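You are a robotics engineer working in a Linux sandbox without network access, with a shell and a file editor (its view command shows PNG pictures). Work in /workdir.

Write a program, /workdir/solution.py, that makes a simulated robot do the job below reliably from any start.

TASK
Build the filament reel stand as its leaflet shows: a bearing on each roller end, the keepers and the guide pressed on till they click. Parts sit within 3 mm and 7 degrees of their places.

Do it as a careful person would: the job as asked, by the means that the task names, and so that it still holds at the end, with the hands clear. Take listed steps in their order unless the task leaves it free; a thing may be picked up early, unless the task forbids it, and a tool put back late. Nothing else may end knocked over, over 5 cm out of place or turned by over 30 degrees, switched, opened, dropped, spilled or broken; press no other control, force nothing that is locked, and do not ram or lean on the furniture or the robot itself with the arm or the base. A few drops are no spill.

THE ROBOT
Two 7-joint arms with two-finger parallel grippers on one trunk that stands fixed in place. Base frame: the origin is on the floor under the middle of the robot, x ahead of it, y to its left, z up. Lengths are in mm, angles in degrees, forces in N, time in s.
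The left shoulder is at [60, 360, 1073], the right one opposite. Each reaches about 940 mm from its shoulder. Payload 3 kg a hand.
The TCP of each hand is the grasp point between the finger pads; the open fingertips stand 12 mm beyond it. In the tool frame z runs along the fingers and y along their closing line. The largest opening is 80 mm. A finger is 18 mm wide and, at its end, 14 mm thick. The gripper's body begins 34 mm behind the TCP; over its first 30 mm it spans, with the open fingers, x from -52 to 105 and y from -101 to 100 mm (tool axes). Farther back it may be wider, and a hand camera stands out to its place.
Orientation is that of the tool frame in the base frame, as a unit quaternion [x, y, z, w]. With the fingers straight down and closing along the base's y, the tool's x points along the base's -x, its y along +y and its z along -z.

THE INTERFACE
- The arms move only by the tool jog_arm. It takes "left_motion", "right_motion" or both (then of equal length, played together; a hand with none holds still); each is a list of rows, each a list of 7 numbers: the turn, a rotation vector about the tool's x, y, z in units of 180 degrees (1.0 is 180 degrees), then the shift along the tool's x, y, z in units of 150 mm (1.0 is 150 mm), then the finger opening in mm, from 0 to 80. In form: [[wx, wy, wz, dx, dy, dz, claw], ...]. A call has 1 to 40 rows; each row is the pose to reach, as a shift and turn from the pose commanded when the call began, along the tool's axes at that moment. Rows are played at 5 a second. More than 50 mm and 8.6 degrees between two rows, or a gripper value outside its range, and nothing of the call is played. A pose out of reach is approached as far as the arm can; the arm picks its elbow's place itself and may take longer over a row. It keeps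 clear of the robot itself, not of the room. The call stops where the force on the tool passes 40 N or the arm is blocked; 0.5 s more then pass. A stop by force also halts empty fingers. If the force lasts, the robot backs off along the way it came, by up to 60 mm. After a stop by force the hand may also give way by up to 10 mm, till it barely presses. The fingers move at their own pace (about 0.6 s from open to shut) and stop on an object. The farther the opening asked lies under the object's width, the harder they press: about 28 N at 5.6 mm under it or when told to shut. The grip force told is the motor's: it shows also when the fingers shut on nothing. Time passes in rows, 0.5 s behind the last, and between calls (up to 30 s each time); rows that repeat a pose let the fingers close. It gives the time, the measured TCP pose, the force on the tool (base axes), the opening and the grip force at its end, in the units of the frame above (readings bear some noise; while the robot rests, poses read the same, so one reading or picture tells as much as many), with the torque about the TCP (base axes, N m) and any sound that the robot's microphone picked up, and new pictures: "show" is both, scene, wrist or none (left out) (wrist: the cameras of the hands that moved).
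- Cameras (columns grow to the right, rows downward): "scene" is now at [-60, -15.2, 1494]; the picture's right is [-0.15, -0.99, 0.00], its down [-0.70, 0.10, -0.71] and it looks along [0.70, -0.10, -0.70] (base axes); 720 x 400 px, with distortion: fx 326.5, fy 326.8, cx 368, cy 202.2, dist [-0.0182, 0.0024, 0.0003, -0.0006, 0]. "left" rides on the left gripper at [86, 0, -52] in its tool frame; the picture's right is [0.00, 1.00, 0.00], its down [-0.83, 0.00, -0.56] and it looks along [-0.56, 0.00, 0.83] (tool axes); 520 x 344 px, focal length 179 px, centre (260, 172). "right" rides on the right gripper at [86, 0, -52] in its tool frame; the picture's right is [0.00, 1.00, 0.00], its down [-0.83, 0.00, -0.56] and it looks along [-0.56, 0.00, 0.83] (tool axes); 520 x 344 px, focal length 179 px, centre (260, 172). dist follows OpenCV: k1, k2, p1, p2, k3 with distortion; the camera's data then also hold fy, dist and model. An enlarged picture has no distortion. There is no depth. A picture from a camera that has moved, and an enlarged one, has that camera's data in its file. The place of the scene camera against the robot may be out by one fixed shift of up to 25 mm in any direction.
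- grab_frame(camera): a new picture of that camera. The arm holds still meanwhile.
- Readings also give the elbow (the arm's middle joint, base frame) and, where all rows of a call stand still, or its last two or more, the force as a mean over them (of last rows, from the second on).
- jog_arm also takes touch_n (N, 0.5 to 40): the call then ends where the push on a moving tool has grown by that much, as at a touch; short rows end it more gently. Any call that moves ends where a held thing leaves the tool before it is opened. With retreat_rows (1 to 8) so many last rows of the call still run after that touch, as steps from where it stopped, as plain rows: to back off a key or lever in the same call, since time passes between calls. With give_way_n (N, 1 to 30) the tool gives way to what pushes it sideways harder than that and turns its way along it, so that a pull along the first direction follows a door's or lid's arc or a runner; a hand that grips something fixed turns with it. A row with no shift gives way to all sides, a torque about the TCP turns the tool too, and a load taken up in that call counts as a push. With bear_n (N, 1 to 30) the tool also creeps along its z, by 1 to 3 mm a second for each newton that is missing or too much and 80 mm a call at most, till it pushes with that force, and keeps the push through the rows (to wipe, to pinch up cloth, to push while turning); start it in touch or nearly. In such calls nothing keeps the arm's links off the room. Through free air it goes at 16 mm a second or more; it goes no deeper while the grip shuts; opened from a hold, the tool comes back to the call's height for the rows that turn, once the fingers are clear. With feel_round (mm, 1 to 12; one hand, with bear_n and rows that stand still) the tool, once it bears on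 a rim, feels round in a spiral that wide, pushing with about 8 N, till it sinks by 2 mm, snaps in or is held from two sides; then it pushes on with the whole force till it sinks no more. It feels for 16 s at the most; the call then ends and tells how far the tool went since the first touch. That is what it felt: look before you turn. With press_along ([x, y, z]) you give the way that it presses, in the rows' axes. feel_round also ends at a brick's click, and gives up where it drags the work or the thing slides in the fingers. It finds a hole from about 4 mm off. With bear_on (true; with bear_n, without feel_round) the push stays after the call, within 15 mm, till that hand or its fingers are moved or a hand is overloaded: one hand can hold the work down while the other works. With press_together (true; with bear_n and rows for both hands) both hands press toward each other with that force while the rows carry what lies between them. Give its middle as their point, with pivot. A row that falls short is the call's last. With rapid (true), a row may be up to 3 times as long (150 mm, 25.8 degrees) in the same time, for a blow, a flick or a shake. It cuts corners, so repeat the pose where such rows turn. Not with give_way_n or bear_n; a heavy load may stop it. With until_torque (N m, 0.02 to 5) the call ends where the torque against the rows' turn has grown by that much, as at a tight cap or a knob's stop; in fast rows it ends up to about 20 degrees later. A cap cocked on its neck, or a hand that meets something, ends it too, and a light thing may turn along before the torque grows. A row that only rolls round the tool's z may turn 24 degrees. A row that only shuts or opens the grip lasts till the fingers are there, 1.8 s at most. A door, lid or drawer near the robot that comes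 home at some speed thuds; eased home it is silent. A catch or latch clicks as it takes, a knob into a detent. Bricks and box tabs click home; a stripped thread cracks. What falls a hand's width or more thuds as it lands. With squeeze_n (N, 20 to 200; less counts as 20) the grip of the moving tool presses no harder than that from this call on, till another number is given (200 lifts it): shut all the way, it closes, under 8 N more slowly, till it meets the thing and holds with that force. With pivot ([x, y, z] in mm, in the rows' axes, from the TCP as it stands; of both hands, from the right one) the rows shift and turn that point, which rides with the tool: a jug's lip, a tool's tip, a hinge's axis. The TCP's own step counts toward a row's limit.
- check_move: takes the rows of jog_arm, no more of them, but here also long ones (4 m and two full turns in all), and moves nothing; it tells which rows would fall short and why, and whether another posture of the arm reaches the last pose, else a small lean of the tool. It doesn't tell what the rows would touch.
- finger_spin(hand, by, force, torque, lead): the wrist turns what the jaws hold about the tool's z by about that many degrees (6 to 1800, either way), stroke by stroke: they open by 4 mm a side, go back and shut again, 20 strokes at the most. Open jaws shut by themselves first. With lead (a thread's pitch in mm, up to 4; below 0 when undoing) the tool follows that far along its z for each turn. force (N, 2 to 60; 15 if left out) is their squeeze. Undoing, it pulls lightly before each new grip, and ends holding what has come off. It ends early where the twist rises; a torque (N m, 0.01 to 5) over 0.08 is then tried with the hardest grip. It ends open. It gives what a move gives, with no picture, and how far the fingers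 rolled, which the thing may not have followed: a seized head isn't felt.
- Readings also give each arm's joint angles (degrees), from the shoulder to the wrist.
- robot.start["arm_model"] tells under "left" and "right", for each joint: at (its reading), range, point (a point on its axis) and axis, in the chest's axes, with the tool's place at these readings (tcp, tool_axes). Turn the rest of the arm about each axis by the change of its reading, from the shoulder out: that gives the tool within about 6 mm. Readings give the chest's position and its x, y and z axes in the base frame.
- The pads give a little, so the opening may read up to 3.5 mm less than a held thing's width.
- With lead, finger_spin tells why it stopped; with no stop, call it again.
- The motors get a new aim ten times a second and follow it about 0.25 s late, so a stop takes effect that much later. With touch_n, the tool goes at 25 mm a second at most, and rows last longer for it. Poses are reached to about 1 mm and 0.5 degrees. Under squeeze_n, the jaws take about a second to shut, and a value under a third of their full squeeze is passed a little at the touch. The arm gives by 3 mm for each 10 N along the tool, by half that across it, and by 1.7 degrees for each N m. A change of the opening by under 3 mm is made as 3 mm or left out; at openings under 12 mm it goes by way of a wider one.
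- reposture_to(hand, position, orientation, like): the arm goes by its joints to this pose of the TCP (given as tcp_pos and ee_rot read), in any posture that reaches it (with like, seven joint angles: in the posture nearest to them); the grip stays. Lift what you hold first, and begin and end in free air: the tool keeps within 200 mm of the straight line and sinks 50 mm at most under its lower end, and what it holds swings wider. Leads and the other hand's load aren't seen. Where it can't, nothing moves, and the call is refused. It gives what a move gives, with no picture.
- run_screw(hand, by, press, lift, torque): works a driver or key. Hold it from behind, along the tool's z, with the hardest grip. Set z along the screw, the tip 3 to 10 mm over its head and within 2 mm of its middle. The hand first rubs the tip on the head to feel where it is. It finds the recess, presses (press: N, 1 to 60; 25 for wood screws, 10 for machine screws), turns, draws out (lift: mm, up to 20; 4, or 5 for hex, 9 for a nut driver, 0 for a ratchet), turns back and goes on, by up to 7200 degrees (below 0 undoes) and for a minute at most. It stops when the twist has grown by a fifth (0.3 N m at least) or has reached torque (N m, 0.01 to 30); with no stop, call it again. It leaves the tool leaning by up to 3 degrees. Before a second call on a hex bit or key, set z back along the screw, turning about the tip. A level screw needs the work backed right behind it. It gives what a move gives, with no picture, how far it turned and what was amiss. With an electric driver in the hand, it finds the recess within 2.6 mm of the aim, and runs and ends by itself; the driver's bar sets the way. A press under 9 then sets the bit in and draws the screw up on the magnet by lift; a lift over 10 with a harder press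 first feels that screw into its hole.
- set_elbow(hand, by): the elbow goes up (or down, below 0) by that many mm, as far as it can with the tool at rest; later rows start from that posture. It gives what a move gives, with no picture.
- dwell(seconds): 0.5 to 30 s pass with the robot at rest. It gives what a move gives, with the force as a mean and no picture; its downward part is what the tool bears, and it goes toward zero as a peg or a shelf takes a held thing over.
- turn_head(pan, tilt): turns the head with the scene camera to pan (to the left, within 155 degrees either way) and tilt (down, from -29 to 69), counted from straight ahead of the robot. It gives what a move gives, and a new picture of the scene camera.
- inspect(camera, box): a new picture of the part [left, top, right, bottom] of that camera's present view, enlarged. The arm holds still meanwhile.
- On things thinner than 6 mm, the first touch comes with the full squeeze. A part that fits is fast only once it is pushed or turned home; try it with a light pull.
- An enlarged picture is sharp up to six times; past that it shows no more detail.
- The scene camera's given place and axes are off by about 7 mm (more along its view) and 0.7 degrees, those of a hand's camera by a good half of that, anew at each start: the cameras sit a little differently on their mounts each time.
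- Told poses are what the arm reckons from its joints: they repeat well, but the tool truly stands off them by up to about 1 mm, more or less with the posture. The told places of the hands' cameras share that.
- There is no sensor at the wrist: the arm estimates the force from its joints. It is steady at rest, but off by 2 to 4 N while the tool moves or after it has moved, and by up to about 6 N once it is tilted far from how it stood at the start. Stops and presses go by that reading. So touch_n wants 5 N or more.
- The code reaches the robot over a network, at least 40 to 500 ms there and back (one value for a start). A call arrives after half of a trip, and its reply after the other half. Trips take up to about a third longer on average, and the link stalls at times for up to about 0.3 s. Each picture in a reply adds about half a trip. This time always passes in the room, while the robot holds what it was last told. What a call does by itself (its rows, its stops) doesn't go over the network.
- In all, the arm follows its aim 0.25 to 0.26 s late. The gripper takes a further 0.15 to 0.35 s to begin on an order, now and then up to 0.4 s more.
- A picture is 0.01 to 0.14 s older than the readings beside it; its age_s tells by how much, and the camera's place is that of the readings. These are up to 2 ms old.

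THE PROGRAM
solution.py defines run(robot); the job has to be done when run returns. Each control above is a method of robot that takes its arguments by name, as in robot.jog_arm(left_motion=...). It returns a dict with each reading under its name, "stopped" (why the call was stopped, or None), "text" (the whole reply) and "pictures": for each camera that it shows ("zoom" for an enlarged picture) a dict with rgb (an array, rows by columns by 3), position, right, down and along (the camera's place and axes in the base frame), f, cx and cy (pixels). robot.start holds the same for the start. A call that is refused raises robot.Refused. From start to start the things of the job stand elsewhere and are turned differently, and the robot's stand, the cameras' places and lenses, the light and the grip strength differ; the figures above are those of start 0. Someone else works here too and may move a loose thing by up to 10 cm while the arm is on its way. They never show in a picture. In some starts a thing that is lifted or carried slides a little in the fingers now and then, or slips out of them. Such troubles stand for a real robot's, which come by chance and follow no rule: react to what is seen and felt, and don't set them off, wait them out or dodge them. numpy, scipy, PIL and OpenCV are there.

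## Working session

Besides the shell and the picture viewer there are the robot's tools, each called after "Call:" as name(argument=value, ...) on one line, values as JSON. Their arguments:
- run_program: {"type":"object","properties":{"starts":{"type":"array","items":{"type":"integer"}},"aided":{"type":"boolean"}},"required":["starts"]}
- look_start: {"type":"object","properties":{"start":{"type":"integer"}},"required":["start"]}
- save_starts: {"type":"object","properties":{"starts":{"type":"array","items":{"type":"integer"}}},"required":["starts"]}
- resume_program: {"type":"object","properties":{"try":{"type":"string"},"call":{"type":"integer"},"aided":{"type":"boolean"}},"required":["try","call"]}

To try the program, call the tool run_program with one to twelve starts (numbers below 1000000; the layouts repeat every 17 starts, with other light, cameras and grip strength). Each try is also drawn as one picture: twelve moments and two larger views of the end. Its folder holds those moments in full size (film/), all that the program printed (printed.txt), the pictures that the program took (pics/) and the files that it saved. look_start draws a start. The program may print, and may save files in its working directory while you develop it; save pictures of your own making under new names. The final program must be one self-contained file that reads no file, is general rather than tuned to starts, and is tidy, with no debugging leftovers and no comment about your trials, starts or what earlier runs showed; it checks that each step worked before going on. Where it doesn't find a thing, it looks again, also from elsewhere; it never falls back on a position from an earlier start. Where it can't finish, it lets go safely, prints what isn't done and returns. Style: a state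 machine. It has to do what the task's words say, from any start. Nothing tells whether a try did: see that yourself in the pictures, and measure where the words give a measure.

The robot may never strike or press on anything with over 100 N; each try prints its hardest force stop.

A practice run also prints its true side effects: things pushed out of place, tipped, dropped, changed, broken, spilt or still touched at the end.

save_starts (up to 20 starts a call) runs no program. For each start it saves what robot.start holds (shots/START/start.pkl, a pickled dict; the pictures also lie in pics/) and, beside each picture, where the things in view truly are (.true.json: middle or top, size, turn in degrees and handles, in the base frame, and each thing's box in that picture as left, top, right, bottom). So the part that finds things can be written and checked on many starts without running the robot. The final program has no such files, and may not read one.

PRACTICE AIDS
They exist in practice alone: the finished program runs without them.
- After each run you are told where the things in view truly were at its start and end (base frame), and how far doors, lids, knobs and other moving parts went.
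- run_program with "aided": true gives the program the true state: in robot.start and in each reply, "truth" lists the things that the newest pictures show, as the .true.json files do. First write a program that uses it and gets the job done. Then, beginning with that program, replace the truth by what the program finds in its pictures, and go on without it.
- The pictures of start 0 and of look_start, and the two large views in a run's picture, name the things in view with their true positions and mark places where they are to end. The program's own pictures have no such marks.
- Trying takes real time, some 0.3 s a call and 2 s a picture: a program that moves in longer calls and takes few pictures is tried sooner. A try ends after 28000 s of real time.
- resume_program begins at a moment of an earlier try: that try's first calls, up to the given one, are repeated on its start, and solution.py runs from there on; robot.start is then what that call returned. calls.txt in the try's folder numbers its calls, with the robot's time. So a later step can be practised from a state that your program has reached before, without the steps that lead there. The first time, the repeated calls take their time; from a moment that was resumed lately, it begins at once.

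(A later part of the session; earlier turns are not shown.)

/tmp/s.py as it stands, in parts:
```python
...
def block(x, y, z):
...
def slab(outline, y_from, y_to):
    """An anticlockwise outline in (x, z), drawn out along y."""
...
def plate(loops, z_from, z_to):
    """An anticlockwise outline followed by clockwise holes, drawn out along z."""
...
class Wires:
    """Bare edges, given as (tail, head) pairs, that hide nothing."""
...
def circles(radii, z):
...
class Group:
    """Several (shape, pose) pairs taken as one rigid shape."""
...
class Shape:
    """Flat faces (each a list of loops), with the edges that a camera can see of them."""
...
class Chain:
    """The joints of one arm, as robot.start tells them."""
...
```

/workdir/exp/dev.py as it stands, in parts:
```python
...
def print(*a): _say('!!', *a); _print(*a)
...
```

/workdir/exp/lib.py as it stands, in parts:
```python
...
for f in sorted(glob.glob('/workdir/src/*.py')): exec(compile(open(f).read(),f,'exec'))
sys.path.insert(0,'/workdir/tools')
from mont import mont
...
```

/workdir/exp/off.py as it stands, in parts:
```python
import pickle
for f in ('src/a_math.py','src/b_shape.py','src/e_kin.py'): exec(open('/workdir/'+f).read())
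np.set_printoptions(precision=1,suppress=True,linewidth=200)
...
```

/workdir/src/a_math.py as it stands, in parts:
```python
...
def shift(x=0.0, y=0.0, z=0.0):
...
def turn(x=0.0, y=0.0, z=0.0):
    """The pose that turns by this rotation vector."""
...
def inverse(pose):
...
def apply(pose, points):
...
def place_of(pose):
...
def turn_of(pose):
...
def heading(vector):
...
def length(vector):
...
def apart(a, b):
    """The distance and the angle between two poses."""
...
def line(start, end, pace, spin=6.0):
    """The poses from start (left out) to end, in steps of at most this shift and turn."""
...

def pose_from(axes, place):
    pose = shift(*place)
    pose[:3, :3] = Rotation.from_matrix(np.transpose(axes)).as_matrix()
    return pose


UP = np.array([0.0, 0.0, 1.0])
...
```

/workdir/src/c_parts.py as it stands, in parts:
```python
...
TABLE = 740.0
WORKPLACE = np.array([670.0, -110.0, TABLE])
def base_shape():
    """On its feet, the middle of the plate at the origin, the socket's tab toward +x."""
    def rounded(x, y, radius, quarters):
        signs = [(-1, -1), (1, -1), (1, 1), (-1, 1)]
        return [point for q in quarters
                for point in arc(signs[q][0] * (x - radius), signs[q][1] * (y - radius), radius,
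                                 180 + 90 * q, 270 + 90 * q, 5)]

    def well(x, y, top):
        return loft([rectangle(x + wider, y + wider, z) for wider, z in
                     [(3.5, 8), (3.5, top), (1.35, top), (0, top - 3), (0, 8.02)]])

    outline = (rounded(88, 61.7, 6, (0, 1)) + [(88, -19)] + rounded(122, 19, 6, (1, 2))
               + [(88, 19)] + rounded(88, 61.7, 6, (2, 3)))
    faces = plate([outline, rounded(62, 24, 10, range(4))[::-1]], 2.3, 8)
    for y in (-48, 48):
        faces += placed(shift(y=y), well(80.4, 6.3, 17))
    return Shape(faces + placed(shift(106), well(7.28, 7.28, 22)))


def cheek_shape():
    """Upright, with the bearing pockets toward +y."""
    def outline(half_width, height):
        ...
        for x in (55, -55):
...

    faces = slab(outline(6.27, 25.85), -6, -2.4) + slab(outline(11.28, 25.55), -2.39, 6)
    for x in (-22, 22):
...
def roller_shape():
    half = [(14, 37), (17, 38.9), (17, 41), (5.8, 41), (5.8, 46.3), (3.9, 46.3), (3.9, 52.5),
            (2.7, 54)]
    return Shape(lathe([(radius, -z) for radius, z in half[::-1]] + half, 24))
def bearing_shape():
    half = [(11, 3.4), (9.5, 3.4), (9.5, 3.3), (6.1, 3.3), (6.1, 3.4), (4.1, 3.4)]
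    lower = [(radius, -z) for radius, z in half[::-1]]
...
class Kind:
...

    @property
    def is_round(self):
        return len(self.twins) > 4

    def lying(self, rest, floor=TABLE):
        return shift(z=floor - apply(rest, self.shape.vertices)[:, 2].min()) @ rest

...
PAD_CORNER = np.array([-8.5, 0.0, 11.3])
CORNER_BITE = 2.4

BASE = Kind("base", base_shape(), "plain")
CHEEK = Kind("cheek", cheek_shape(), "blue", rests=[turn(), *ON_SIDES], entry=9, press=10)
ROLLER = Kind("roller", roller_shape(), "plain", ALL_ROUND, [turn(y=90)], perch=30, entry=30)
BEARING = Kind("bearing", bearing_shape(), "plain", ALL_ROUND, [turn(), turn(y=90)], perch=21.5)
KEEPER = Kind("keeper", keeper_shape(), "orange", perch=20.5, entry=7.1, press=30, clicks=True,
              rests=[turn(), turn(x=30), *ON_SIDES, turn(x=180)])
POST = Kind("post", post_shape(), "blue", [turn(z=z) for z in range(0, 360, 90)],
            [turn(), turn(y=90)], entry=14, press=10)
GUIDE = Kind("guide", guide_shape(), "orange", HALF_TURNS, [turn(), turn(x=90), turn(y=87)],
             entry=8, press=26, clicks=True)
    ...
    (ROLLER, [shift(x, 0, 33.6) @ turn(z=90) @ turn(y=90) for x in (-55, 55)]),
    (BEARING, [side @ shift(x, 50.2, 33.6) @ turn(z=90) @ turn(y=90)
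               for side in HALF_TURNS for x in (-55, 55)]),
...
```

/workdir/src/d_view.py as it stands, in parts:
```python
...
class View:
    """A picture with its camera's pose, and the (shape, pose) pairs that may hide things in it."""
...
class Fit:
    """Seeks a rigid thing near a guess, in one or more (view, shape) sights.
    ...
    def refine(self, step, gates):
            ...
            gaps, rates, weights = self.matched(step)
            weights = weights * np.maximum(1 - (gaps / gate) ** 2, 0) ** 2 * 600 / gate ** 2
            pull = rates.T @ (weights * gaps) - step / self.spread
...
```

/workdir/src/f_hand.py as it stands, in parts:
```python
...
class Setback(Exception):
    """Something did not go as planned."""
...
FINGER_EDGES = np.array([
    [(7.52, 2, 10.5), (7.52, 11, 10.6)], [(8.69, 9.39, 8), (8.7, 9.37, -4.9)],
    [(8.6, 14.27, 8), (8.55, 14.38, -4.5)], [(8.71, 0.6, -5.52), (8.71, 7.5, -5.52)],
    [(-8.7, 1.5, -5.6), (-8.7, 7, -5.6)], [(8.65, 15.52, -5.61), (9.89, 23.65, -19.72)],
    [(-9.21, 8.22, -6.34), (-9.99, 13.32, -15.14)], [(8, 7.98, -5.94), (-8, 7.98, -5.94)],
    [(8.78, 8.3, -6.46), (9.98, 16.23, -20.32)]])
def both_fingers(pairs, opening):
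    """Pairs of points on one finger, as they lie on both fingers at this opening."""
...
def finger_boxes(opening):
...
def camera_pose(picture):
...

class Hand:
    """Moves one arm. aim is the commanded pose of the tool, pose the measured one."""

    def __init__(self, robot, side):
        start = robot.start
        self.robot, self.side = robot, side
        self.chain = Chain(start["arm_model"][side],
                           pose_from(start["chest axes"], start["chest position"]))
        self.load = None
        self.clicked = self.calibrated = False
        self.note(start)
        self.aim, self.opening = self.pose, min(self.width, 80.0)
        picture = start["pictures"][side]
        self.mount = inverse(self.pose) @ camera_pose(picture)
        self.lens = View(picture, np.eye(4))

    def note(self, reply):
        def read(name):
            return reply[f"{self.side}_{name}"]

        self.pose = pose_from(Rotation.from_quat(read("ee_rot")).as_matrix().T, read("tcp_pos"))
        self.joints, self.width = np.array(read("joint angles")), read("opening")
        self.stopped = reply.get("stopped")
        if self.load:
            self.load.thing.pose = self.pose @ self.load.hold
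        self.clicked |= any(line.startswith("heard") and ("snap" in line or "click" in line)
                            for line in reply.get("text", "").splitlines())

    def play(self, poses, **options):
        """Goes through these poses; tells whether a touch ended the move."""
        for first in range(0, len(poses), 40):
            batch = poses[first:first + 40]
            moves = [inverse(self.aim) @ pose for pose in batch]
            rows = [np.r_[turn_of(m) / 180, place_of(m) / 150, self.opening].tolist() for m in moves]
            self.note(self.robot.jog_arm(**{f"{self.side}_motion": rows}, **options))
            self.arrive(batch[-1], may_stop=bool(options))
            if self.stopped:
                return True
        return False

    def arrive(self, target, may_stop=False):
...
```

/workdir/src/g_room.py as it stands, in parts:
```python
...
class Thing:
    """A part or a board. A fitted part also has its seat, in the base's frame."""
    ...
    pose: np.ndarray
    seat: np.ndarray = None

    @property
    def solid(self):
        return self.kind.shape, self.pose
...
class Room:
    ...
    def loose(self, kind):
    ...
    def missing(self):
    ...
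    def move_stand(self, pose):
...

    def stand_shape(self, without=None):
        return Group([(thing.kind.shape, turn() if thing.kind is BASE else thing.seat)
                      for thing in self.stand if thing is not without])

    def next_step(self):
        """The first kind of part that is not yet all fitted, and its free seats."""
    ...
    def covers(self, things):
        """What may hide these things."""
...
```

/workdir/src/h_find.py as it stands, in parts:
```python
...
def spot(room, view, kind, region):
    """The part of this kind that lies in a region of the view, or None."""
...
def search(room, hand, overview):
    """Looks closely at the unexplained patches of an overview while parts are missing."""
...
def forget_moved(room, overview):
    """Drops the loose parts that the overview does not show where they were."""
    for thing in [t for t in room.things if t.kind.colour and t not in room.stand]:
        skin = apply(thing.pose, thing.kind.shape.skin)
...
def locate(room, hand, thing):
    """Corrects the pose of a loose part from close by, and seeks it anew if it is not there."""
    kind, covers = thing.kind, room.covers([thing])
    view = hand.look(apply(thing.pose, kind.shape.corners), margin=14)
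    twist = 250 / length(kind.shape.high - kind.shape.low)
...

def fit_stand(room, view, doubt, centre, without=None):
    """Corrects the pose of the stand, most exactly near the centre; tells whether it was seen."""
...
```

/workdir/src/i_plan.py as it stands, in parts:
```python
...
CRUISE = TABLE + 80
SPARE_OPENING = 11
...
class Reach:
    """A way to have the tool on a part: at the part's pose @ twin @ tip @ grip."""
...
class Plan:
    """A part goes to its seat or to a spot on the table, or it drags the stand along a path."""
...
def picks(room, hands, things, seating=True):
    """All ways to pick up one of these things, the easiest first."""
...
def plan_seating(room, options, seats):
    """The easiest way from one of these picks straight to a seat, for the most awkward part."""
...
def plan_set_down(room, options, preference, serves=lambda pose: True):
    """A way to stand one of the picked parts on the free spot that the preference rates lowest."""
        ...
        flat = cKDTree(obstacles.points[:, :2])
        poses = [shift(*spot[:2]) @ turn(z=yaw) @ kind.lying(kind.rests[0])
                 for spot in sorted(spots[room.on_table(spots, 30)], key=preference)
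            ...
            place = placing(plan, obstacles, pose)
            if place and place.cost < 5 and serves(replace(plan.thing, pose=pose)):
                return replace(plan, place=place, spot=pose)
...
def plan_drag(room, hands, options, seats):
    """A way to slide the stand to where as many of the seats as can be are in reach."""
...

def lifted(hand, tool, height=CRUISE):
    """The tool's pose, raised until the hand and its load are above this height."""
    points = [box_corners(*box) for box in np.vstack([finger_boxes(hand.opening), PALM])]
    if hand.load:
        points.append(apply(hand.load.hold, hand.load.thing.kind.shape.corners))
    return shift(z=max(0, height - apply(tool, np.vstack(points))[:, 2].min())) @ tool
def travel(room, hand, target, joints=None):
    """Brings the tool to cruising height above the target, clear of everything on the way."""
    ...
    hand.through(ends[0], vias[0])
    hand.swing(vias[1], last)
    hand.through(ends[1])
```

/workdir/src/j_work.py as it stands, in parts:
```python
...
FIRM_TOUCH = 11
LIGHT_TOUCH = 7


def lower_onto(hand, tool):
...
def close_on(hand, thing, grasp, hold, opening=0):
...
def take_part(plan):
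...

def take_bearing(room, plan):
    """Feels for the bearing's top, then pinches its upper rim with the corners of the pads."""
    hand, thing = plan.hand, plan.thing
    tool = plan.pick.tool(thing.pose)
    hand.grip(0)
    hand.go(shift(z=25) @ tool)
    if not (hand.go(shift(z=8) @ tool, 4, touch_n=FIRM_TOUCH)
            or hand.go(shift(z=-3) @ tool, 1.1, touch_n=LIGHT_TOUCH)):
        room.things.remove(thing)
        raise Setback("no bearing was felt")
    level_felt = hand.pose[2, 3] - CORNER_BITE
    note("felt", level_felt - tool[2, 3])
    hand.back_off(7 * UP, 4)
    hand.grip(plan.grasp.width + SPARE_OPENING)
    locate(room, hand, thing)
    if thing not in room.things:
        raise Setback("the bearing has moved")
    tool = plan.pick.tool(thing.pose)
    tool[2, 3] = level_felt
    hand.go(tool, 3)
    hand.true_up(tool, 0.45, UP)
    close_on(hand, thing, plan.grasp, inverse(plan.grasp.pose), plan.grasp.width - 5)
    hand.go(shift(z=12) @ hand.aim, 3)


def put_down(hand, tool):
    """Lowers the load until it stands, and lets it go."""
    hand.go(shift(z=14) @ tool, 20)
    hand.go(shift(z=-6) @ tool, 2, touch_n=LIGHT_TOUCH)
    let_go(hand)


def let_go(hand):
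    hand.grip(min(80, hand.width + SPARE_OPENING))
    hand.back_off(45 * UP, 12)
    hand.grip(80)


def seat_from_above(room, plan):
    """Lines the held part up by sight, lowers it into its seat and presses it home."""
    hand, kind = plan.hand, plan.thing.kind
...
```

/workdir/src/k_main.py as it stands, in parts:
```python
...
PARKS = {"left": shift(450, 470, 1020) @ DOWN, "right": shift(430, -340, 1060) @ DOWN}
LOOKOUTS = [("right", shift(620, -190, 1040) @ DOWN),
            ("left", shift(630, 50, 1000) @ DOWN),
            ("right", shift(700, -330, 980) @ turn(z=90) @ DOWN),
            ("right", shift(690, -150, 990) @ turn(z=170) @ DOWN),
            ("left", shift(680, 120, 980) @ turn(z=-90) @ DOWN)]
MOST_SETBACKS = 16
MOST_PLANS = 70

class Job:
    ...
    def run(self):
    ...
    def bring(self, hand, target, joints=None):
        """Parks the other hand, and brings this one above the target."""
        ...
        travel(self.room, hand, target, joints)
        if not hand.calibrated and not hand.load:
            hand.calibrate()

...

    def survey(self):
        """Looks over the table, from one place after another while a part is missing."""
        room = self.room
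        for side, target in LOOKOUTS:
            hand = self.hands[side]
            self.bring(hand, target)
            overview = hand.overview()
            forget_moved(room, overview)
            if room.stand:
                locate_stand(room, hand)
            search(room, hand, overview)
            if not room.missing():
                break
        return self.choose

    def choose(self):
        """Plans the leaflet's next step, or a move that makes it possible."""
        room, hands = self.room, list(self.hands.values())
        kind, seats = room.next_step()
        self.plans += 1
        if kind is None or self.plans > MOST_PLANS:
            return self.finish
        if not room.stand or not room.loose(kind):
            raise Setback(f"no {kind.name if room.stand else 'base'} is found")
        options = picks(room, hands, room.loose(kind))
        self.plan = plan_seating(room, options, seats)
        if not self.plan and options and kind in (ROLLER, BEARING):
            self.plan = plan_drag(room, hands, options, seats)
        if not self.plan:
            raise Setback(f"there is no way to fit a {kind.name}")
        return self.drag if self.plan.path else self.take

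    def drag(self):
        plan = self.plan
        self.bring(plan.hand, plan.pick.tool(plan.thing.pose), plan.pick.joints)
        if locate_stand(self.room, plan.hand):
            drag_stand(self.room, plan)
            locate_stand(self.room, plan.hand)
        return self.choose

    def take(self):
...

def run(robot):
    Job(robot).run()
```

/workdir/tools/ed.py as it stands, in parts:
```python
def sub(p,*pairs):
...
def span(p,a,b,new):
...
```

```bash
cd /workdir && python - <<'E'
import sys;sys.path.insert(0,'/workdir/tools')
from ed import *
sub('src/c_parts.py','''[(3.5, 8), (3.5, top), (1.35, top), (0, top - 3), (0, 8.02)]])''','''[(3.4, 7.9), (3.4, top), (1.3, top), (0, top - 3), (0, 7.92)]])''',
'''    outline = (rounded(88, 61.7, 6, (0, 1)) + [(88, -19)] + rounded(122, 19, 6, (1, 2))
               + [(88, 19)] + rounded(88, 61.7, 6, (2, 3)))
    faces = plate([outline, rounded(62, 24, 10, range(4))[::-1]], 2.3, 8)''','''    outline = (rounded(88.1, 62.1, 6, (0, 1)) + [(88.1, -19)] + rounded(122, 19, 6, (1, 2))
               + [(88.1, 19)] + rounded(88.1, 62.1, 6, (2, 3)))
    faces = plate([outline, rounded(62.1, 24, 10, range(4))[::-1]], 2.3, 7.9)''','well(80.4, 6.3, 17)','well(80.5, 6.27, 17)','well(7.28, 7.28, 22)','well(7.36, 7.36, 22)',
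'slab(outline(6.27, 25.85), -6, -2.4) + slab(outline(11.28, 25.55), -2.39, 6)','slab(outline(6.27, 25.9), -5.95, -2.46) + slab(outline(11.26, 25.6), -2.45, 5.95)',
'''[(14, 37), (17, 38.9), (17, 41), (5.8, 41), (5.8, 46.3), (3.9, 46.3), (3.9, 52.5),
            (2.7, 54)]''','''[(14.05, 37), (17, 39.1), (17, 41.05), (5.7, 41.05), (5.7, 46.4), (3.9, 46.4),
            (3.9, 52.5), (2.75, 54)]''',
'[(11, 3.4), (9.5, 3.4), (9.5, 3.3), (6.1, 3.3), (6.1, 3.4), (4.1, 3.4)]','[(10.9, 3.4), (9.5, 3.4), (9.5, 3.2), (6.15, 3.2), (6.15, 3.4), (4.15, 3.4)]',
'shift(x, 50.2, 33.6)','shift(x, 50.4, 33.6)')
sub('src/d_view.py','** 2 * 600 / gate','** 2 * 250 / gate')
sub('src/a_math.py','def pose_from(','''def levelled(pose, z):
    return shift(*pose[:2, 3], z) @ turn(z=heading(pose[:3, 0]))


def pose_from(''')
span('src/f_hand.py','class Hand:',None,'''class Hand:
    """Moves one arm. aim is where the tool is sent, pose is where it is measured."""

    def __init__(self, robot, side):
        start = robot.start
        self.robot, self.side = robot, side
        self.chain = Chain(start["arm_model"][side],
                           pose_from(start["chest axes"], start["chest position"]))
        self.load = None
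        self.clicked = self.calibrated = False
        self.offset, self.sightings = np.zeros(3), 0
        self.read(start)
        self.aim, self.opening = self.pose, min(self.width, 80.0)
        picture = start["pictures"][side]
        self.mount = self.told_mount = inverse(self.pose) @ camera_pose(picture)
        self.lens = View(picture, np.eye(4))

    def read(self, reply):
        def own(name):
            return reply[f"{self.side}_{name}"]

        axes = Rotation.from_quat(own("ee_rot")).as_matrix().T
        self.measure(pose_from(axes, own("tcp_pos") + self.offset))
        self.joints, self.width = np.array(own("joint angles")), own("opening")
        self.stopped, self.sighted = reply.get("stopped"), False
        self.clicked |= any(text.startswith("heard") and ("snap" in text or "click" in text)
                            for text in reply.get("text", "").splitlines())

    def measure(self, pose):
        self.pose = pose
        if self.load:
            self.load.thing.pose = pose @ self.load.hold

    def play(self, poses, **options):
        """Goes through these poses; tells whether a touch ended the move."""
        for first in range(0, len(poses), 40):
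            batch = poses[first:first + 40]
            moves = inverse(self.aim) @ np.array(batch)
            rows = [np.r_[turn_of(move) / 180, place_of(move) / 150, self.opening].tolist()
                    for move in moves]
            self.read(self.robot.jog_arm(**{f"{self.side}_motion": rows}, **options))
            self.arrive(batch[-1], may_stop=bool(options))
            if self.stopped:
                return True
        return False

    def arrive(self, target, may_stop=False):
        self.aim = self.pose if self.stopped else target
        if self.load and self.width < self.load.grasp.width - 3.5:
            self.load.thing.lost, name, self.load = True, self.load.thing.kind.name, None
            raise Setback(f"the {name} left the {self.side} hand")
        if self.stopped and not may_stop:
            raise Setback(self.stopped)

    def go(self, target, pace=25.0, **options):
        return self.play(line(self.aim, target, pace), **options)

    def through(self, *stops, pace=25.0):
        self.play([pose for a, b in zip([self.aim, *stops], stops) if max(apart(a, b)) > 0.01
                   for pose in line(a, b, pace)])

    def back_off(self, offset, pace):
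        """Leaves a contact, after which the aim has to be measured anew."""
        self.go(shift(*offset) @ self.aim, pace)
        self.aim, self.sightings = self.pose, 0

    def press(self, force):
        self.aim = self.pose
        self.play([self.aim] * 6, bear_n=force, give_way_n=4,
                  press_along=(-UP @ self.pose[:3, :3]).tolist())
        self.aim = self.pose

    def grip(self, opening):
        if opening > self.width:
            self.load = None
        if opening != self.opening:
            self.opening = float(opening)
            self.play([self.aim])

    def swing(self, target, joints):
        self.read(self.robot.reposture_to(
            hand=self.side, position=(place_of(target) - self.offset).tolist(),
            orientation=Rotation.from_matrix(target[:3, :3]).as_quat().tolist(),
            like=joints.tolist()))
        self.sightings = 0
        self.arrive(target)

    def look(self, points, margin=6.0):
        """An enlarged view of these points, with a margin in pixels of the whole picture."""
        eye, whole = self.pose @ self.mount, self.lens.size
        pixels = np.clip(self.lens.pixels(apply(inverse(eye), points)), 0, whole)
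        share = np.clip(((np.ptp(pixels, axis=0) + 2 * margin) / whole).max(), 1 / 6, 1)
        corner = (pixels.min(0) + pixels.max(0) - share * whole) / 2
        corner = np.clip(corner, 0, (1 - share) * whole)
        return self.picture(corner, corner + share * whole)

    def overview(self):
        return self.picture((0, 0), self.lens.size)

    def picture(self, corner, far_corner):
        """Takes a view. Its camera's place tells the tool's pose better than the readings do."""
        box = np.r_[corner, far_corner].round().astype(int).tolist()
        picture = self.robot.inspect(camera=self.side, box=box)["pictures"]["zoom"]
        pose = camera_pose(picture) @ inverse(self.told_mount)
        if not self.sighted:
            self.sighted, self.sightings = True, min(self.sightings + 1, 5)
            self.offset = self.offset + (place_of(pose) - place_of(self.pose)) / self.sightings
            self.aim = shift(*(place_of(pose) - place_of(self.aim)) / self.sightings) @ self.aim
        self.measure(pose)
        boxes = [*finger_boxes(self.width + 1) + [(-0.7, 0, -0.7), (0.7, 0, 0)],
                 ((-24, -103, -50), (24, 103, -33))]
        gripper = Shape([face for low, high in boxes for face in block(*zip(low, high))])
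        return View(picture, pose @ self.mount, [(gripper, pose)])

    def calibrate(self):
        """Finds where the camera really sits, from how it sees the open fingers."""
        self.grip(80)
        sights = []
        for edges in np.split(both_fingers(FINGER_EDGES, self.width), 2):
            view = self.look(apply(self.pose, edges[:5].reshape(-1, 3)), margin=22)
            view.pose, view.eye, view.covers = self.mount, place_of(self.mount), []
            sights.append((view, Wires(edges)))
        fit = Fit(sights, np.eye(4), (4.5, 4.5, 4.5, 0.5, 0.5, 0.5), effort=30000)
        note("calibrate", fit)
        if fit.score > 0.65:
            self.mount, self.calibrated = inverse(fit.pose) @ self.mount, True
''')
sub('src/g_room.py','''    seat: np.ndarray = None

''','''    seat: np.ndarray = None
    lost: bool = False

''','''    @property
    def middle(self):''','''    @property
    def corners(self):
        return apply(self.pose, self.kind.shape.corners)

    @property
    def middle(self):''','''    def stand_shape(self, without=None):
        return Group([(thing.kind.shape, turn() if thing.kind is BASE else thing.seat)
                      for thing in self.stand if thing is not without])

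''','')
span('src/h_find.py','def fit_stand(',None,'''def fit_stand(room, views, parts, doubt, centre):
    """The base's pose as these parts of the stand show it near the centre, or None."""
    shape = Group([(part.kind.shape, turn() if part.kind is BASE else part.seat) for part in parts])
    fit = Fit([(view, shape) for view in views], levelled(room.base.pose, TABLE),
              (doubt, doubt, 0.35, 0.15, 0.15, doubt / 2.5), shift(*centre), room.covers(parts),
              1500 * int(doubt))
    note("stand", fit)
    return fit.pose if fit.merit > 0.42 else None


def locate_stand(room, hand, view=None):
    """Finds the stand again; tells whether it is about where it was."""
    before, centre = room.base.pose, room.base.middle
    pose = fit_stand(room, [view or hand.look(room.base.corners, 14)], room.stand, 4, centre)
    if pose is None:
        rough = fit_stand(room, [hand.overview()], room.stand, 40, centre)
        if rough is not None:
            room.move_stand(rough)
            view = hand.look(room.base.corners, 14)
            pose = fit_stand(room, [view], room.stand, 4, room.base.middle)
    room.move_stand(before if pose is None else pose)
    room.base.lost = pose is None and len(room.stand) == 1
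    return pose is not None and max(apart(before, pose)) < 8


def fit_load(room, hand, view):
    """Corrects how the held part sits between the fingers."""
    load = hand.load
    if load.grasp.by_corner:
        shape, frame = SEAL, load.thing.pose
        spreads = [(2, 2, 0.01, 0.01, 0.01, 0.01)]
    else:
        shape, frame = load.thing.kind.shape, hand.pose
        spreads = [(1, 0.3, 0.7, 0.2, 1.2, 0.2), (5, 0.3, 4, 0.3, 12, 0.3)]
    best = None
    for spread in spreads:
        if not best or best.merit < 0.7:
            fit = Fit([(view, shape)], load.thing.pose, spread, frame, room.covers([load.thing]))
            best = fit if not best or fit.merit > best.merit + 0.05 else best
    note("load " + load.thing.kind.name, best)
    if best.merit < 0.42:
        raise Setback(f"the {load.thing.kind.name} is not seen in the fingers")
    load.hold, load.thing.pose = inverse(hand.pose) @ best.pose, best.pose


def confirm_seat(room, hand, thing, seat):
    """Looks whether a part sits in this seat, and records what it sees."""
    kind, rest = thing.kind, [part for part in room.stand if part is not thing]
    thing.pose = room.base.pose @ seat
    view = hand.look(thing.corners, margin=3000 / length(thing.middle - place_of(hand.pose @ hand.mount)))
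    base = fit_stand(room, [view], rest, 3, thing.middle)
    goal = thing.pose if base is None else base @ seat
    fit = Fit([(view, kind.shape)], goal, (0.6, 0.6, 0.4, 1, 1, 1), None, room.covers([thing]), 2000)
    if fit.score < 0.55:
        wide = Fit([(view, kind.shape)], goal, (3, 3, 4, 6, 6, 4), None, room.covers([thing]))
        fit = wide if wide.merit > max(0.55, fit.merit + 0.15) else fit
    note("sits " + kind.name, fit)
    distance, angle = apart(goal, fit.pose)
    thing.lost = fit.score < 0.42
    sits = not thing.lost and distance < 2.8 and angle < 6
    thing.seat, thing.pose = (seat, thing.pose) if sits else (None, fit.pose)
    return sits
''')
sub('src/h_find.py','hand.look(apply(thing.pose, kind.shape.corners), margin=14)','hand.look(thing.corners, margin=14)')
sub('src/c_parts.py','CORNER_BITE = 2.4\n','CORNER_BITE = 2.4\nSEAL = circles([9.47, 6.13], 3.3)\nPIN_TIP = circles([2.75], 3.6)\n')
span('src/j_work.py','def take_bearing(',None,'''def take_bearing(room, plan):
    """Feels for the bearing's top, then pinches its upper rim with the corners of the pads."""
    hand, thing = plan.hand, plan.thing
    tool = plan.pick.tool(thing.pose)
    hand.opening = 0.0
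    hand.go(shift(z=20) @ tool, 15)
    if not (hand.go(shift(z=6) @ tool, 4, touch_n=FIRM_TOUCH)
            or hand.go(shift(z=-3) @ tool, 1.1, touch_n=LIGHT_TOUCH)):
        thing.lost = True
        raise Setback("no bearing was felt")
    level_felt = hand.pose[2, 3] - hand.offset[2] - CORNER_BITE
    note("felt", level_felt - tool[2, 3])
    hand.back_off(7 * UP, 4)
    hand.grip(plan.grasp.width + SPARE_OPENING)
    locate(room, hand, thing)
    if thing not in room.things:
        raise Setback("the bearing has moved")
    tool = plan.pick.tool(thing.pose)
    tool[2, 3] = level_felt + hand.offset[2]
    hand.go(tool, 3)
    for _ in range(3):
        excess = hand.pose[2, 3] - tool[2, 3]
        note("~excess", excess)
        if abs(excess) < 0.45:
            break
        hand.through(shift(z=3) @ hand.aim, shift(z=-excess / 2) @ hand.aim, pace=3)
    close_on(hand, thing, plan.grasp, inverse(plan.grasp.pose), plan.grasp.width - 5)
    hand.go(shift(z=12) @ hand.aim, 3)


def put_down(hand, tool):
    """Lowers the load until it stands, and lets it go."""
    tool = lifted(hand, shift(z=-14) @ tool, TABLE + 1.5, loaded=False)
    hand.go(shift(z=35) @ tool, 5, touch_n=FIRM_TOUCH) or hand.go(tool, 2.5, touch_n=LIGHT_TOUCH)
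    let_go(hand)


def let_go(hand):
    hand.grip(min(80, hand.width + SPARE_OPENING))
    hand.back_off(45 * UP, 12)
    hand.grip(80)


def sight_seat(room, plan, far_view):
    """The pose that the held part is to get, as the parts that take it show it from close by."""
    hand, kind = plan.hand, plan.thing.kind
    goal = Thing(kind, room.base.pose @ plan.seat @ plan.place.twin)
    tool = goal.pose @ inverse(hand.load.hold)
    aside = 0 if kind in (POST, GUIDE) else 22 * np.sign(tool[:3, 1] @ (room.base.middle - goal.middle))
    hand.go(shift(z=kind.entry + 13) @ tool @ shift(y=aside), 20)
    view = hand.look(np.vstack([goal.corners, plan.thing.corners]), margin=22)
    fit_load(room, hand, view)
    near = cKDTree(goal.cloud)
    takers = [part for part in room.stand if near.query(part.cloud)[0].min() < 4]
    base = fit_stand(room, [far_view, view], takers, 1.5, goal.middle)
    if base is None:
        base = fit_stand(room, [view], takers, 4, goal.middle)
    if base is None:
        raise Setback(f"the seat of the {kind.name} is not seen")
    return base @ plan.seat


def seat_from_above(room, plan, far_view):
    """Lines the held part up by sight, lowers it into its seat and presses it home."""
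    hand, kind = plan.hand, plan.thing.kind
    for attempt, dither in enumerate(DITHERS):
        if attempt % 3 == 0:
            if attempt:
                hand.go(lifted(hand, hand.aim))
                far_view = hand.look(room.base.corners, 14)
                locate_stand(room, hand, far_view)
            goal = sight_seat(room, plan, far_view) @ shift(y=0.4 * (kind is KEEPER))
        tool = goal @ plan.place.twin @ inverse(hand.load.hold)
        tool = shift(*apply(turn(z=heading(tool[:3, 1]) - 90), (*dither, 0))) @ tool
        hand.through(shift(z=kind.entry + 11) @ tool, shift(z=kind.entry + 4) @ tool, pace=10)
        hand.clicked = False
        hand.go(shift(z=-2.5) @ tool, 2, touch_n=LIGHT_TOUCH)
        note("touch", hand.pose[2, 3] - tool[2, 3])
        if hand.pose[2, 3] < tool[2, 3] + 3:
            break
        hand.back_off(5 * UP, 3)
    else:
        raise Setback(f"the {kind.name} does not go in")
    for _ in range(3 if kind.press else 0):
        hand.press(kind.press)
        note("pressed", hand.pose[2, 3] - tool[2, 3], hand.clicked)
        if hand.clicked or not kind.clicks:
            break
    if kind.clicks and not hand.clicked:
        raise Setback(f"the {kind.name} did not click")
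    let_go(hand)


def sight_pin(room, plan, goal):
    """The bearing's goal, moved across its axis to where the roller's pin is seen; or None."""
    hand = plan.hand
    view = hand.look(np.vstack([apply(goal, BEARING.shape.corners), plan.thing.corners]))
    fit_load(room, hand, view)
    fit = Fit([(view, PIN_TIP)], goal, (1, 1, 0.01, 0.01, 0.01, 0.01), goal, [plan.thing.solid], 4000)
    note("pin", fit)
    return fit.pose if fit.merit > 0.5 else None


def seat_bearing(room, plan):
    """Lines the bearing up with the roller's pin by sight, starts it on and pushes it flush."""
    hand = plan.hand

    def tool(out, up=0.3):
        return shift(z=up) @ goal @ shift(z=out) @ inverse(hold)

    for _ in range(5):
        goal, hold = room.base.pose @ plan.seat @ plan.place.twin, hand.load.hold
        for stops in ([(22, 30), (13, 16)], [(13, 0.3), (10.5, 0.3)]):
            hand.through(*[tool(*stop) for stop in stops], pace=12)
            goal, hold = sight_pin(room, plan, goal), hand.load.hold
            if goal is None:
                raise Setback("the roller's pin is not seen")
        hand.through(tool(12.5), tool(9), tool(4.2), pace=1.7)
        pin = sight_pin(room, plan, goal)
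        note("miss", *([] if pin is None else [place_of(inverse(pin) @ plan.thing.pose), place_of(inverse(goal) @ plan.thing.pose)]))
        if pin is not None and length((inverse(pin) @ plan.thing.pose)[:2, 3]) < 0.33:
            break
        hand.go(tool(13), 3)
        hand.go(lifted(hand, tool(22)))
        locate_stand(room, hand)
    else:
        raise Setback("the bearing does not go onto its pin")
    hand.go(tool(2.2), 1)
    hand.grip(30)
    hold = inverse(plan.grasp.pose)
    hand.go(tool(10), 4)
    hand.grip(0)
    hand.go(tool(CORNER_BITE - 1.4), 2, touch_n=FIRM_TOUCH)
    hand.back_off(10 * goal[:3, 2], 3)
    hand.opening = 60.0
    hand.go(tool(18, 35), 12)


def drag_stand(room, plan):
    """Slides the stand over the table by one of its cheeks."""
    hand = plan.hand
    take_part(plan)
    grip = inverse(room.base.pose) @ hand.aim
    path = [levelled(pose, room.base.pose[2, 3]) @ grip for pose in plan.path]
    hand.play(line(hand.aim, path[0], 8, 4) + path[1:], touch_n=20)
    hand.load = None
    room.move_stand(hand.pose @ inverse(grip))
    let_go(hand)
''')
sub('src/j_work.py','LIGHT_TOUCH = 7\n','LIGHT_TOUCH = 7\nDITHERS = [(0, 0), (1, 0), (-1, 0), (0, 0), (0, 1), (0, -1), (0, 0), (2, 0), (-2, 0)]\n')
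sub('src/i_plan.py','def lifted(hand, tool, height=CRUISE):','def lifted(hand, tool, height=CRUISE, loaded=True):','    if hand.load:\n        points.append','    if hand.load and loaded:\n        points.append',
'poses = [shift(*spot[:2]) @ turn','poses = [shift(*spot[:2], 8) @ turn','serves(replace(plan.thing, pose=pose))','serves(shift(z=-8) @ pose)',
'''    hand.swing(vias[1], last)
''','''    if np.abs(last - hand.joints).max() > 1.5:
        hand.swing(vias[1], last)
''')
span('src/k_main.py','    def survey(self):','def run(robot):','''    def survey(self):
        """Looks over the table, from one place after another while a part is missing."""
        room = self.room
        for side, target in LOOKOUTS:
            hand = self.hands[side]
            self.bring(hand, target)
            overview = hand.overview()
            if room.stand:
                locate_stand(room, hand)
            forget_moved(room, overview)
            search(room, hand, overview)
            kind, seats = room.next_step()
            for seat in seats:
                if room.stand and kind in room.missing():
                    thing = Thing(kind, seat)
                    room.things += [thing] * confirm_seat(room, hand, thing, seat)
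            if not room.missing():
                break
        return self.choose

    def choose(self):
        """Plans the leaflet's next step, or a move that makes it possible."""
        room, hands = self.room, list(self.hands.values())
        kind, seats = room.next_step()
        self.plans += 1
        if kind is None or self.plans > MOST_PLANS:
            return self.finish
        if not room.stand or not room.loose(kind):
            raise Setback(f"no {kind.name if room.stand else 'base'} is found")
        options = picks(room, hands, room.loose(kind))
        self.plan = plan_seating(room, options, seats)
        if not self.plan and options and kind in (ROLLER, BEARING):
            self.plan = plan_drag(room, hands, options, seats)
        if not self.plan:
            self.plan = plan_set_down(room, picks(room, hands, room.loose(kind), seating=False),
                                      lambda spot: length(spot - WORKPLACE))
        if not self.plan:
            raise Setback(f"there is no way to fit a {kind.name}")
        return self.drag if self.plan.path else self.take

    def drag(self):
        plan = self.plan
        self.bring(plan.hand, plan.pick.tool(plan.thing.pose), plan.pick.joints)
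        if not locate_stand(self.room, plan.hand):
            return self.survey
        drag_stand(self.room, plan)
        return self.choose if locate_stand(self.room, plan.hand) else self.survey

    def take(self):
        room, plan, expected = self.room, self.plan, self.plan.thing.pose
        self.bring(plan.hand, plan.pick.tool(expected), plan.pick.joints)
        locate(room, plan.hand, plan.thing)
        if plan.thing not in room.things:
            return self.survey if plan.thing.kind in room.missing() else self.choose
        distance, angle = apart(expected, plan.thing.pose)
        if distance > 8 or angle > 12:
            return self.choose
        if plan.grasp.by_corner:
            take_bearing(room, plan)
        else:
            take_part(plan)
        return self.set_down if plan.seat is None else self.fit

    def set_down(self):
        plan = self.plan
        self.bring(plan.hand, plan.place.tool(plan.spot), plan.place.joints)
        put_down(plan.hand, plan.place.tool(plan.spot))
        plan.thing.pose = shift(z=-8) @ plan.spot
        locate(self.room, plan.hand, plan.thing)
        return self.survey

    def fit(self):
        room, plan = self.room, self.plan
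        hand, thing, goal = plan.hand, plan.thing, room.base.pose @ plan.seat
        approach = goal @ shift(z=22) if thing.kind is BEARING else goal
        self.bring(hand, plan.place.tool(approach), plan.place.joints)
        view = hand.look(np.vstack([thing.corners, room.base.corners]), margin=12)
        fit_load(room, hand, view)
        if not locate_stand(room, hand, view):
            raise Setback("the stand is not where it was")
        if thing.kind is BEARING:
            seat_bearing(room, plan)
        else:
            seat_from_above(room, plan, view)
        if not confirm_seat(room, hand, thing, plan.seat):
            raise Setback(f"the {thing.kind.name} does not sit in its place")
        return self.choose

    def recover(self):
        """Gets the hands clear, with what they hold set down, and looks at everything anew."""
        if not self.room:
            return self.start
        for hand in self.hands.values():
            if hand.load:
                hand.back_off(place_of(lifted(hand, hand.aim)) - place_of(hand.aim), 10)
                held = Plan(hand, hand.load.thing, hand.load.grasp,
                            Reach(turn(), turn(), inverse(hand.load.hold), hand.joints, 0.0))
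                self.plan = plan_set_down(self.room, [held], lambda spot: length(spot - WORKPLACE))
                return self.set_down if self.plan else self.finish
            if hand.aim[2, 3] < CRUISE:
                let_go(hand)
        return self.survey

    def finish(self):
        for side, hand in self.hands.items():
            try:
                if hand.aim[2, 3] < CRUISE - 20:
                    let_go(hand)
                travel(self.room, hand, PARKS[side])
            except self.troubles as trouble:
                print("Could not park:", trouble)
        kind, seats = self.room.next_step()
        print(f"Not done: {kind.name}" if kind else "The stand is built.")


''')
sub('src/k_main.py','''        if not hand.calibrated and not hand.load:
            hand.calibrate()''','''        if not hand.load:
            hand.grip(80)
            if not hand.calibrated:
                hand.calibrate()''','MOST_SETBACKS = 16','MOST_SETBACKS = 4','MOST_PLANS = 70','MOST_PLANS = 30')
sub('src/h_find.py','''    for thing in [t for t in room.things if t.kind.colour and t not in room.stand]:''','''    room.things = [thing for thing in room.things if not thing.lost]
    for thing in [t for t in room.things if t.kind.colour and t not in room.stand]:''','return sits\n','return bool(sits)\n')
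E
tools/b.sh exp/dev.py
```

```text
(no output)
```

Call:
run_program(starts=[18,20,29,32])

```text
start 18: the program ran to its end; ended at 540 s after 360 calls; force stops 0; side effects: none; picture: runs/022_start18/film.png
truly, at the start (base frame, mm): reel stand base middle [703.0, -63.0, 751.0], turned 94.0 degrees; side cheek middle [833.0, -103.0, 764.0], turned -89.0 degrees; side cheek middle [635.0, -271.0, 764.0], turned -10.0 degrees; reel roller middle [745.0, 179.0, 770.0], turned -92.0 degrees; black-sealed bearing middle [578.0, 182.0, 761.0], turned -92.0 degrees; black-sealed bearing middle [575.0, 118.0, 761.0], turned -92.0 degrees; reel roller middle [742.0, 109.0, 770.0], turned -92.0 degrees; black-sealed bearing middle [632.0, 180.0, 761.0], turned -92.0 degrees; black-sealed bearing middle [630.0, 116.0, 761.0], turned -92.0 degrees; guide post middle [774.0, -379.0, 767.0], turned 164.0 degrees; bearing keeper middle [656.0, -342.0, 761.0], turned 0.0 degrees; bearing keeper middle [656.0, -390.0, 761.0], turned 0.0 degrees; filament guide middle [778.0, -298.0, 754.0], turned -61.0 degrees; roller parts board middle [681.0, 146.0, 752.0], turned -92.0 degrees; keeper board middle [656.0, -368.0, 750.0], turned -90.0 degrees; sun gear middle [827.0, 408.0, 780.0], turned -90.0 degrees
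truly, at the end (base frame, mm): reel stand base middle [697.0, -95.0, 751.0], turned 2.0 degrees; side cheek middle [681.0, -144.0, 771.0], turned -178.0 degrees; side cheek middle [678.0, -48.0, 771.0], turned 2.0 degrees; reel roller middle [625.0, -97.0, 774.0], turned -178.0 degrees; black-sealed bearing middle [737.0, -145.0, 774.0], turned -178.0 degrees; black-sealed bearing middle [623.0, -47.0, 773.0], turned -179.0 degrees; reel roller middle [735.0, -94.0, 774.0], turned -178.0 degrees; black-sealed bearing middle [627.0, -148.0, 773.0], turned -178.0 degrees; black-sealed bearing middle [733.0, -43.0, 773.0], turned 2.0 degrees; guide post middle [786.0, -92.0, 775.0], turned -88.0 degrees; bearing keeper middle [678.0, -46.0, 789.0], turned 2.0 degrees; bearing keeper middle [681.0, -146.0, 789.0], turned -179.0 degrees; filament guide middle [786.0, -92.0, 808.0], turned 2.0 degrees; keeper board middle [656.0, -368.0, 750.0], turned -90.0 degrees
The stand is built.
real 714s cpu 28s

start 20: the program ran to its end; ended at 331 s after 269 calls; force stops 0; side effects: roller bearing10 is still touched; picture: runs/022_start20/film.png
truly, at the start (base frame, mm): reel stand base middle [654.0, -179.0, 751.0], turned -54.0 degrees; side cheek middle [878.0, -158.0, 764.0], turned -112.0 degrees; side cheek middle [622.0, -348.0, 764.0], turned 16.0 degrees; reel roller middle [755.0, 90.0, 770.0], turned -93.0 degrees; black-sealed bearing middle [588.0, 95.0, 761.0], turned -93.0 degrees; black-sealed bearing middle [585.0, 31.0, 761.0], turned -93.0 degrees; reel roller middle [752.0, 20.0, 770.0], turned -93.0 degrees; black-sealed bearing middle [643.0, 92.0, 761.0], turned -93.0 degrees; black-sealed bearing middle [640.0,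 28.0, 761.0], turned -93.0 degrees; guide post middle [866.0, -287.0, 767.0], turned 113.0 degrees; bearing keeper middle [680.0, -425.0, 761.0], turned 7.0 degrees; bearing keeper middle [685.0, -472.0, 761.0], turned 7.0 degrees; filament guide middle [815.0, -522.0, 754.0], turned -115.0 degrees; keeper board middle [683.0, -450.0, 750.0], turned -83.0 degrees; roller parts board middle [691.0, 58.0, 752.0], turned -93.0 degrees
truly, at the end (base frame, mm): reel stand base middle [649.0, -132.0, 751.0], turned -1.0 degrees; side cheek middle [632.0, -84.0, 771.0], turned -1.0 degrees; side cheek middle [631.0, -180.0, 771.0], turned 179.0 degrees; reel roller middle [686.0, -132.0, 774.0], turned -1.0 degrees; black-sealed bearing middle [685.0, -183.0, 773.0], turned 179.0 degrees; black-sealed bearing middle [576.0, -181.0, 773.0], turned 179.0 degrees; reel roller middle [577.0, -130.0, 774.0], turned -1.0 degrees; black-sealed bearing middle [460.0, 471.0, 1007.0], turned -152.0 degrees; black-sealed bearing middle [640.0, 28.0, 761.0], turned -93.0 degrees; guide post middle [866.0, -287.0, 767.0], turned 113.0 degrees; bearing keeper middle [680.0, -425.0, 761.0], turned 7.0 degrees; bearing keeper middle [685.0, -472.0, 761.0], turned 7.0 degrees; filament guide middle [815.0, -522.0, 754.0], turned -115.0 degrees; keeper board middle [683.0, -450.0, 750.0], turned -83.0 degrees
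Setback: the bearing does not go onto its pin
Setback: it found no way there; nothing moved
Setback: it found no way there; nothing moved
Setback: it found no way there; nothing moved
Not done: bearing
real 461s cpu 25s

start 29: the program ran to its end; ended at 203 s after 151 calls; force stops 0; side effects: roller bearing11 is still touched; picture: runs/022_start29/film.png
truly, at the start (base frame, mm): reel stand base middle [720.0, -125.0, 751.0], turned -84.0 degrees; side cheek middle [829.0, -61.0, 764.0], turned -101.0 degrees; side cheek middle [628.0, -283.0, 764.0], turned -6.0 degrees; reel roller middle [768.0, 182.0, 770.0], turned -86.0 degrees; black-sealed bearing middle [602.0, 166.0, 761.0], turned -86.0 degrees; black-sealed bearing middle [607.0, 102.0, 761.0], turned -86.0 degrees; reel roller middle [774.0, 112.0, 770.0], turned -86.0 degrees; black-sealed bearing middle [657.0, 170.0, 761.0], turned -86.0 degrees; black-sealed bearing middle [662.0, 107.0, 761.0], turned -86.0 degrees; guide post middle [609.0, -190.0, 767.0], turned -127.0 degrees; bearing keeper middle [677.0, -344.0, 761.0], turned -10.0 degrees; bearing keeper middle [669.0, -391.0, 761.0], turned -10.0 degrees; filament guide middle [801.0, -295.0, 754.0], turned 133.0 degrees; keeper board middle [673.0, -369.0, 750.0], turned -100.0 degrees; roller parts board middle [709.0, 142.0, 752.0], turned -86.0 degrees
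truly, at the end (base frame, mm): reel stand base middle [720.0, -125.0, 751.0], turned -84.0 degrees; side cheek middle [766.0, -103.0, 771.0], turned -84.0 degrees; side cheek middle [671.0, -114.0, 771.0], turned 96.0 degrees; reel roller middle [714.0, -54.0, 774.0], turned -83.0 degrees; black-sealed bearing middle [602.0, 166.0, 761.0], turned -85.0 degrees; black-sealed bearing middle [663.0, -60.0, 773.0], turned 96.0 degrees; reel roller middle [726.0, -164.0, 774.0], turned 97.0 degrees; black-sealed bearing middle [657.0, 170.0, 761.0], turned -85.0 degrees; black-sealed bearing middle [440.0, -341.0, 1047.0], turned 33.0 degrees; guide post middle [609.0, -190.0, 767.0], turned -127.0 degrees; bearing keeper middle [677.0, -344.0, 761.0], turned -10.0 degrees; bearing keeper middle [669.0, -391.0, 761.0], turned -10.0 degrees; filament guide middle [801.0, -295.0, 754.0], turned 133.0 degrees; keeper board middle [673.0, -369.0, 750.0], turned -100.0 degrees
Setback: it found no way there; nothing moved
Setback: it found no way there; nothing moved
Setback: it found no way there; nothing moved
Setback: it found no way there; nothing moved
Not done: bearing
real 257s cpu 16s

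start 32: the program ran to its end; ended at 67 s after 63 calls; force stops 0; side effects: none; picture: runs/022_start32/film.png
truly, at the start (base frame, mm): reel stand base middle [686.0, -123.0, 751.0], turned 175.0 degrees; side cheek middle [860.0, -26.0, 764.0], turned -103.0 degrees; side cheek middle [709.0, -309.0, 764.0], turned 14.0 degrees; reel roller middle [738.0, 160.0, 770.0], turned -86.0 degrees; black-sealed bearing middle [571.0, 145.0, 761.0], turned -86.0 degrees; black-sealed bearing middle [576.0, 81.0, 761.0], turned -86.0 degrees; reel roller middle [743.0, 90.0, 770.0], turned -86.0 degrees; black-sealed bearing middle [626.0, 149.0, 761.0], turned -86.0 degrees; black-sealed bearing middle [631.0, 85.0, 761.0], turned -86.0 degrees; guide post middle [843.0, -222.0, 767.0], turned -86.0 degrees; bearing keeper middle [733.0, -382.0, 761.0], turned -8.0 degrees; bearing keeper middle [726.0, -429.0, 761.0], turned -8.0 degrees; filament guide middle [907.0, -335.0, 754.0], turned -82.0 degrees; roller parts board middle [679.0, 121.0, 752.0], turned -86.0 degrees; keeper board middle [730.0, -407.0, 750.0], turned -98.0 degrees
truly, at the end (base frame, mm): reel stand base middle [686.0, -123.0, 751.0], turned 175.0 degrees; side cheek middle [910.0, -36.0, 746.0], turned -103.0 degrees; side cheek middle [699.0, -172.0, 772.0], turned 175.0 degrees; reel roller middle [738.0, 160.0, 770.0], turned -86.0 degrees; black-sealed bearing middle [571.0, 145.0, 761.0], turned -86.0 degrees; black-sealed bearing middle [576.0, 81.0, 761.0], turned -86.0 degrees; reel roller middle [743.0, 90.0, 770.0], turned -86.0 degrees; black-sealed bearing middle [626.0, 149.0, 761.0], turned -86.0 degrees; black-sealed bearing middle [631.0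, 85.0, 761.0], turned -86.0 degrees; guide post middle [843.0, -222.0, 767.0], turned -86.0 degrees; bearing keeper middle [733.0, -382.0, 761.0], turned -8.0 degrees; bearing keeper middle [726.0, -429.0, 761.0], turned -8.0 degrees; filament guide middle [907.0, -335.0, 754.0], turned -82.0 degrees; keeper board middle [730.0, -407.0, 750.0], turned -98.0 degrees
Setback: the cheek left the right hand
Setback: there is no way to fit a cheek
Setback: there is no way to fit a cheek
Setback: there is no way to fit a cheek
Not done: cheek
real 91s cpu 12s
```

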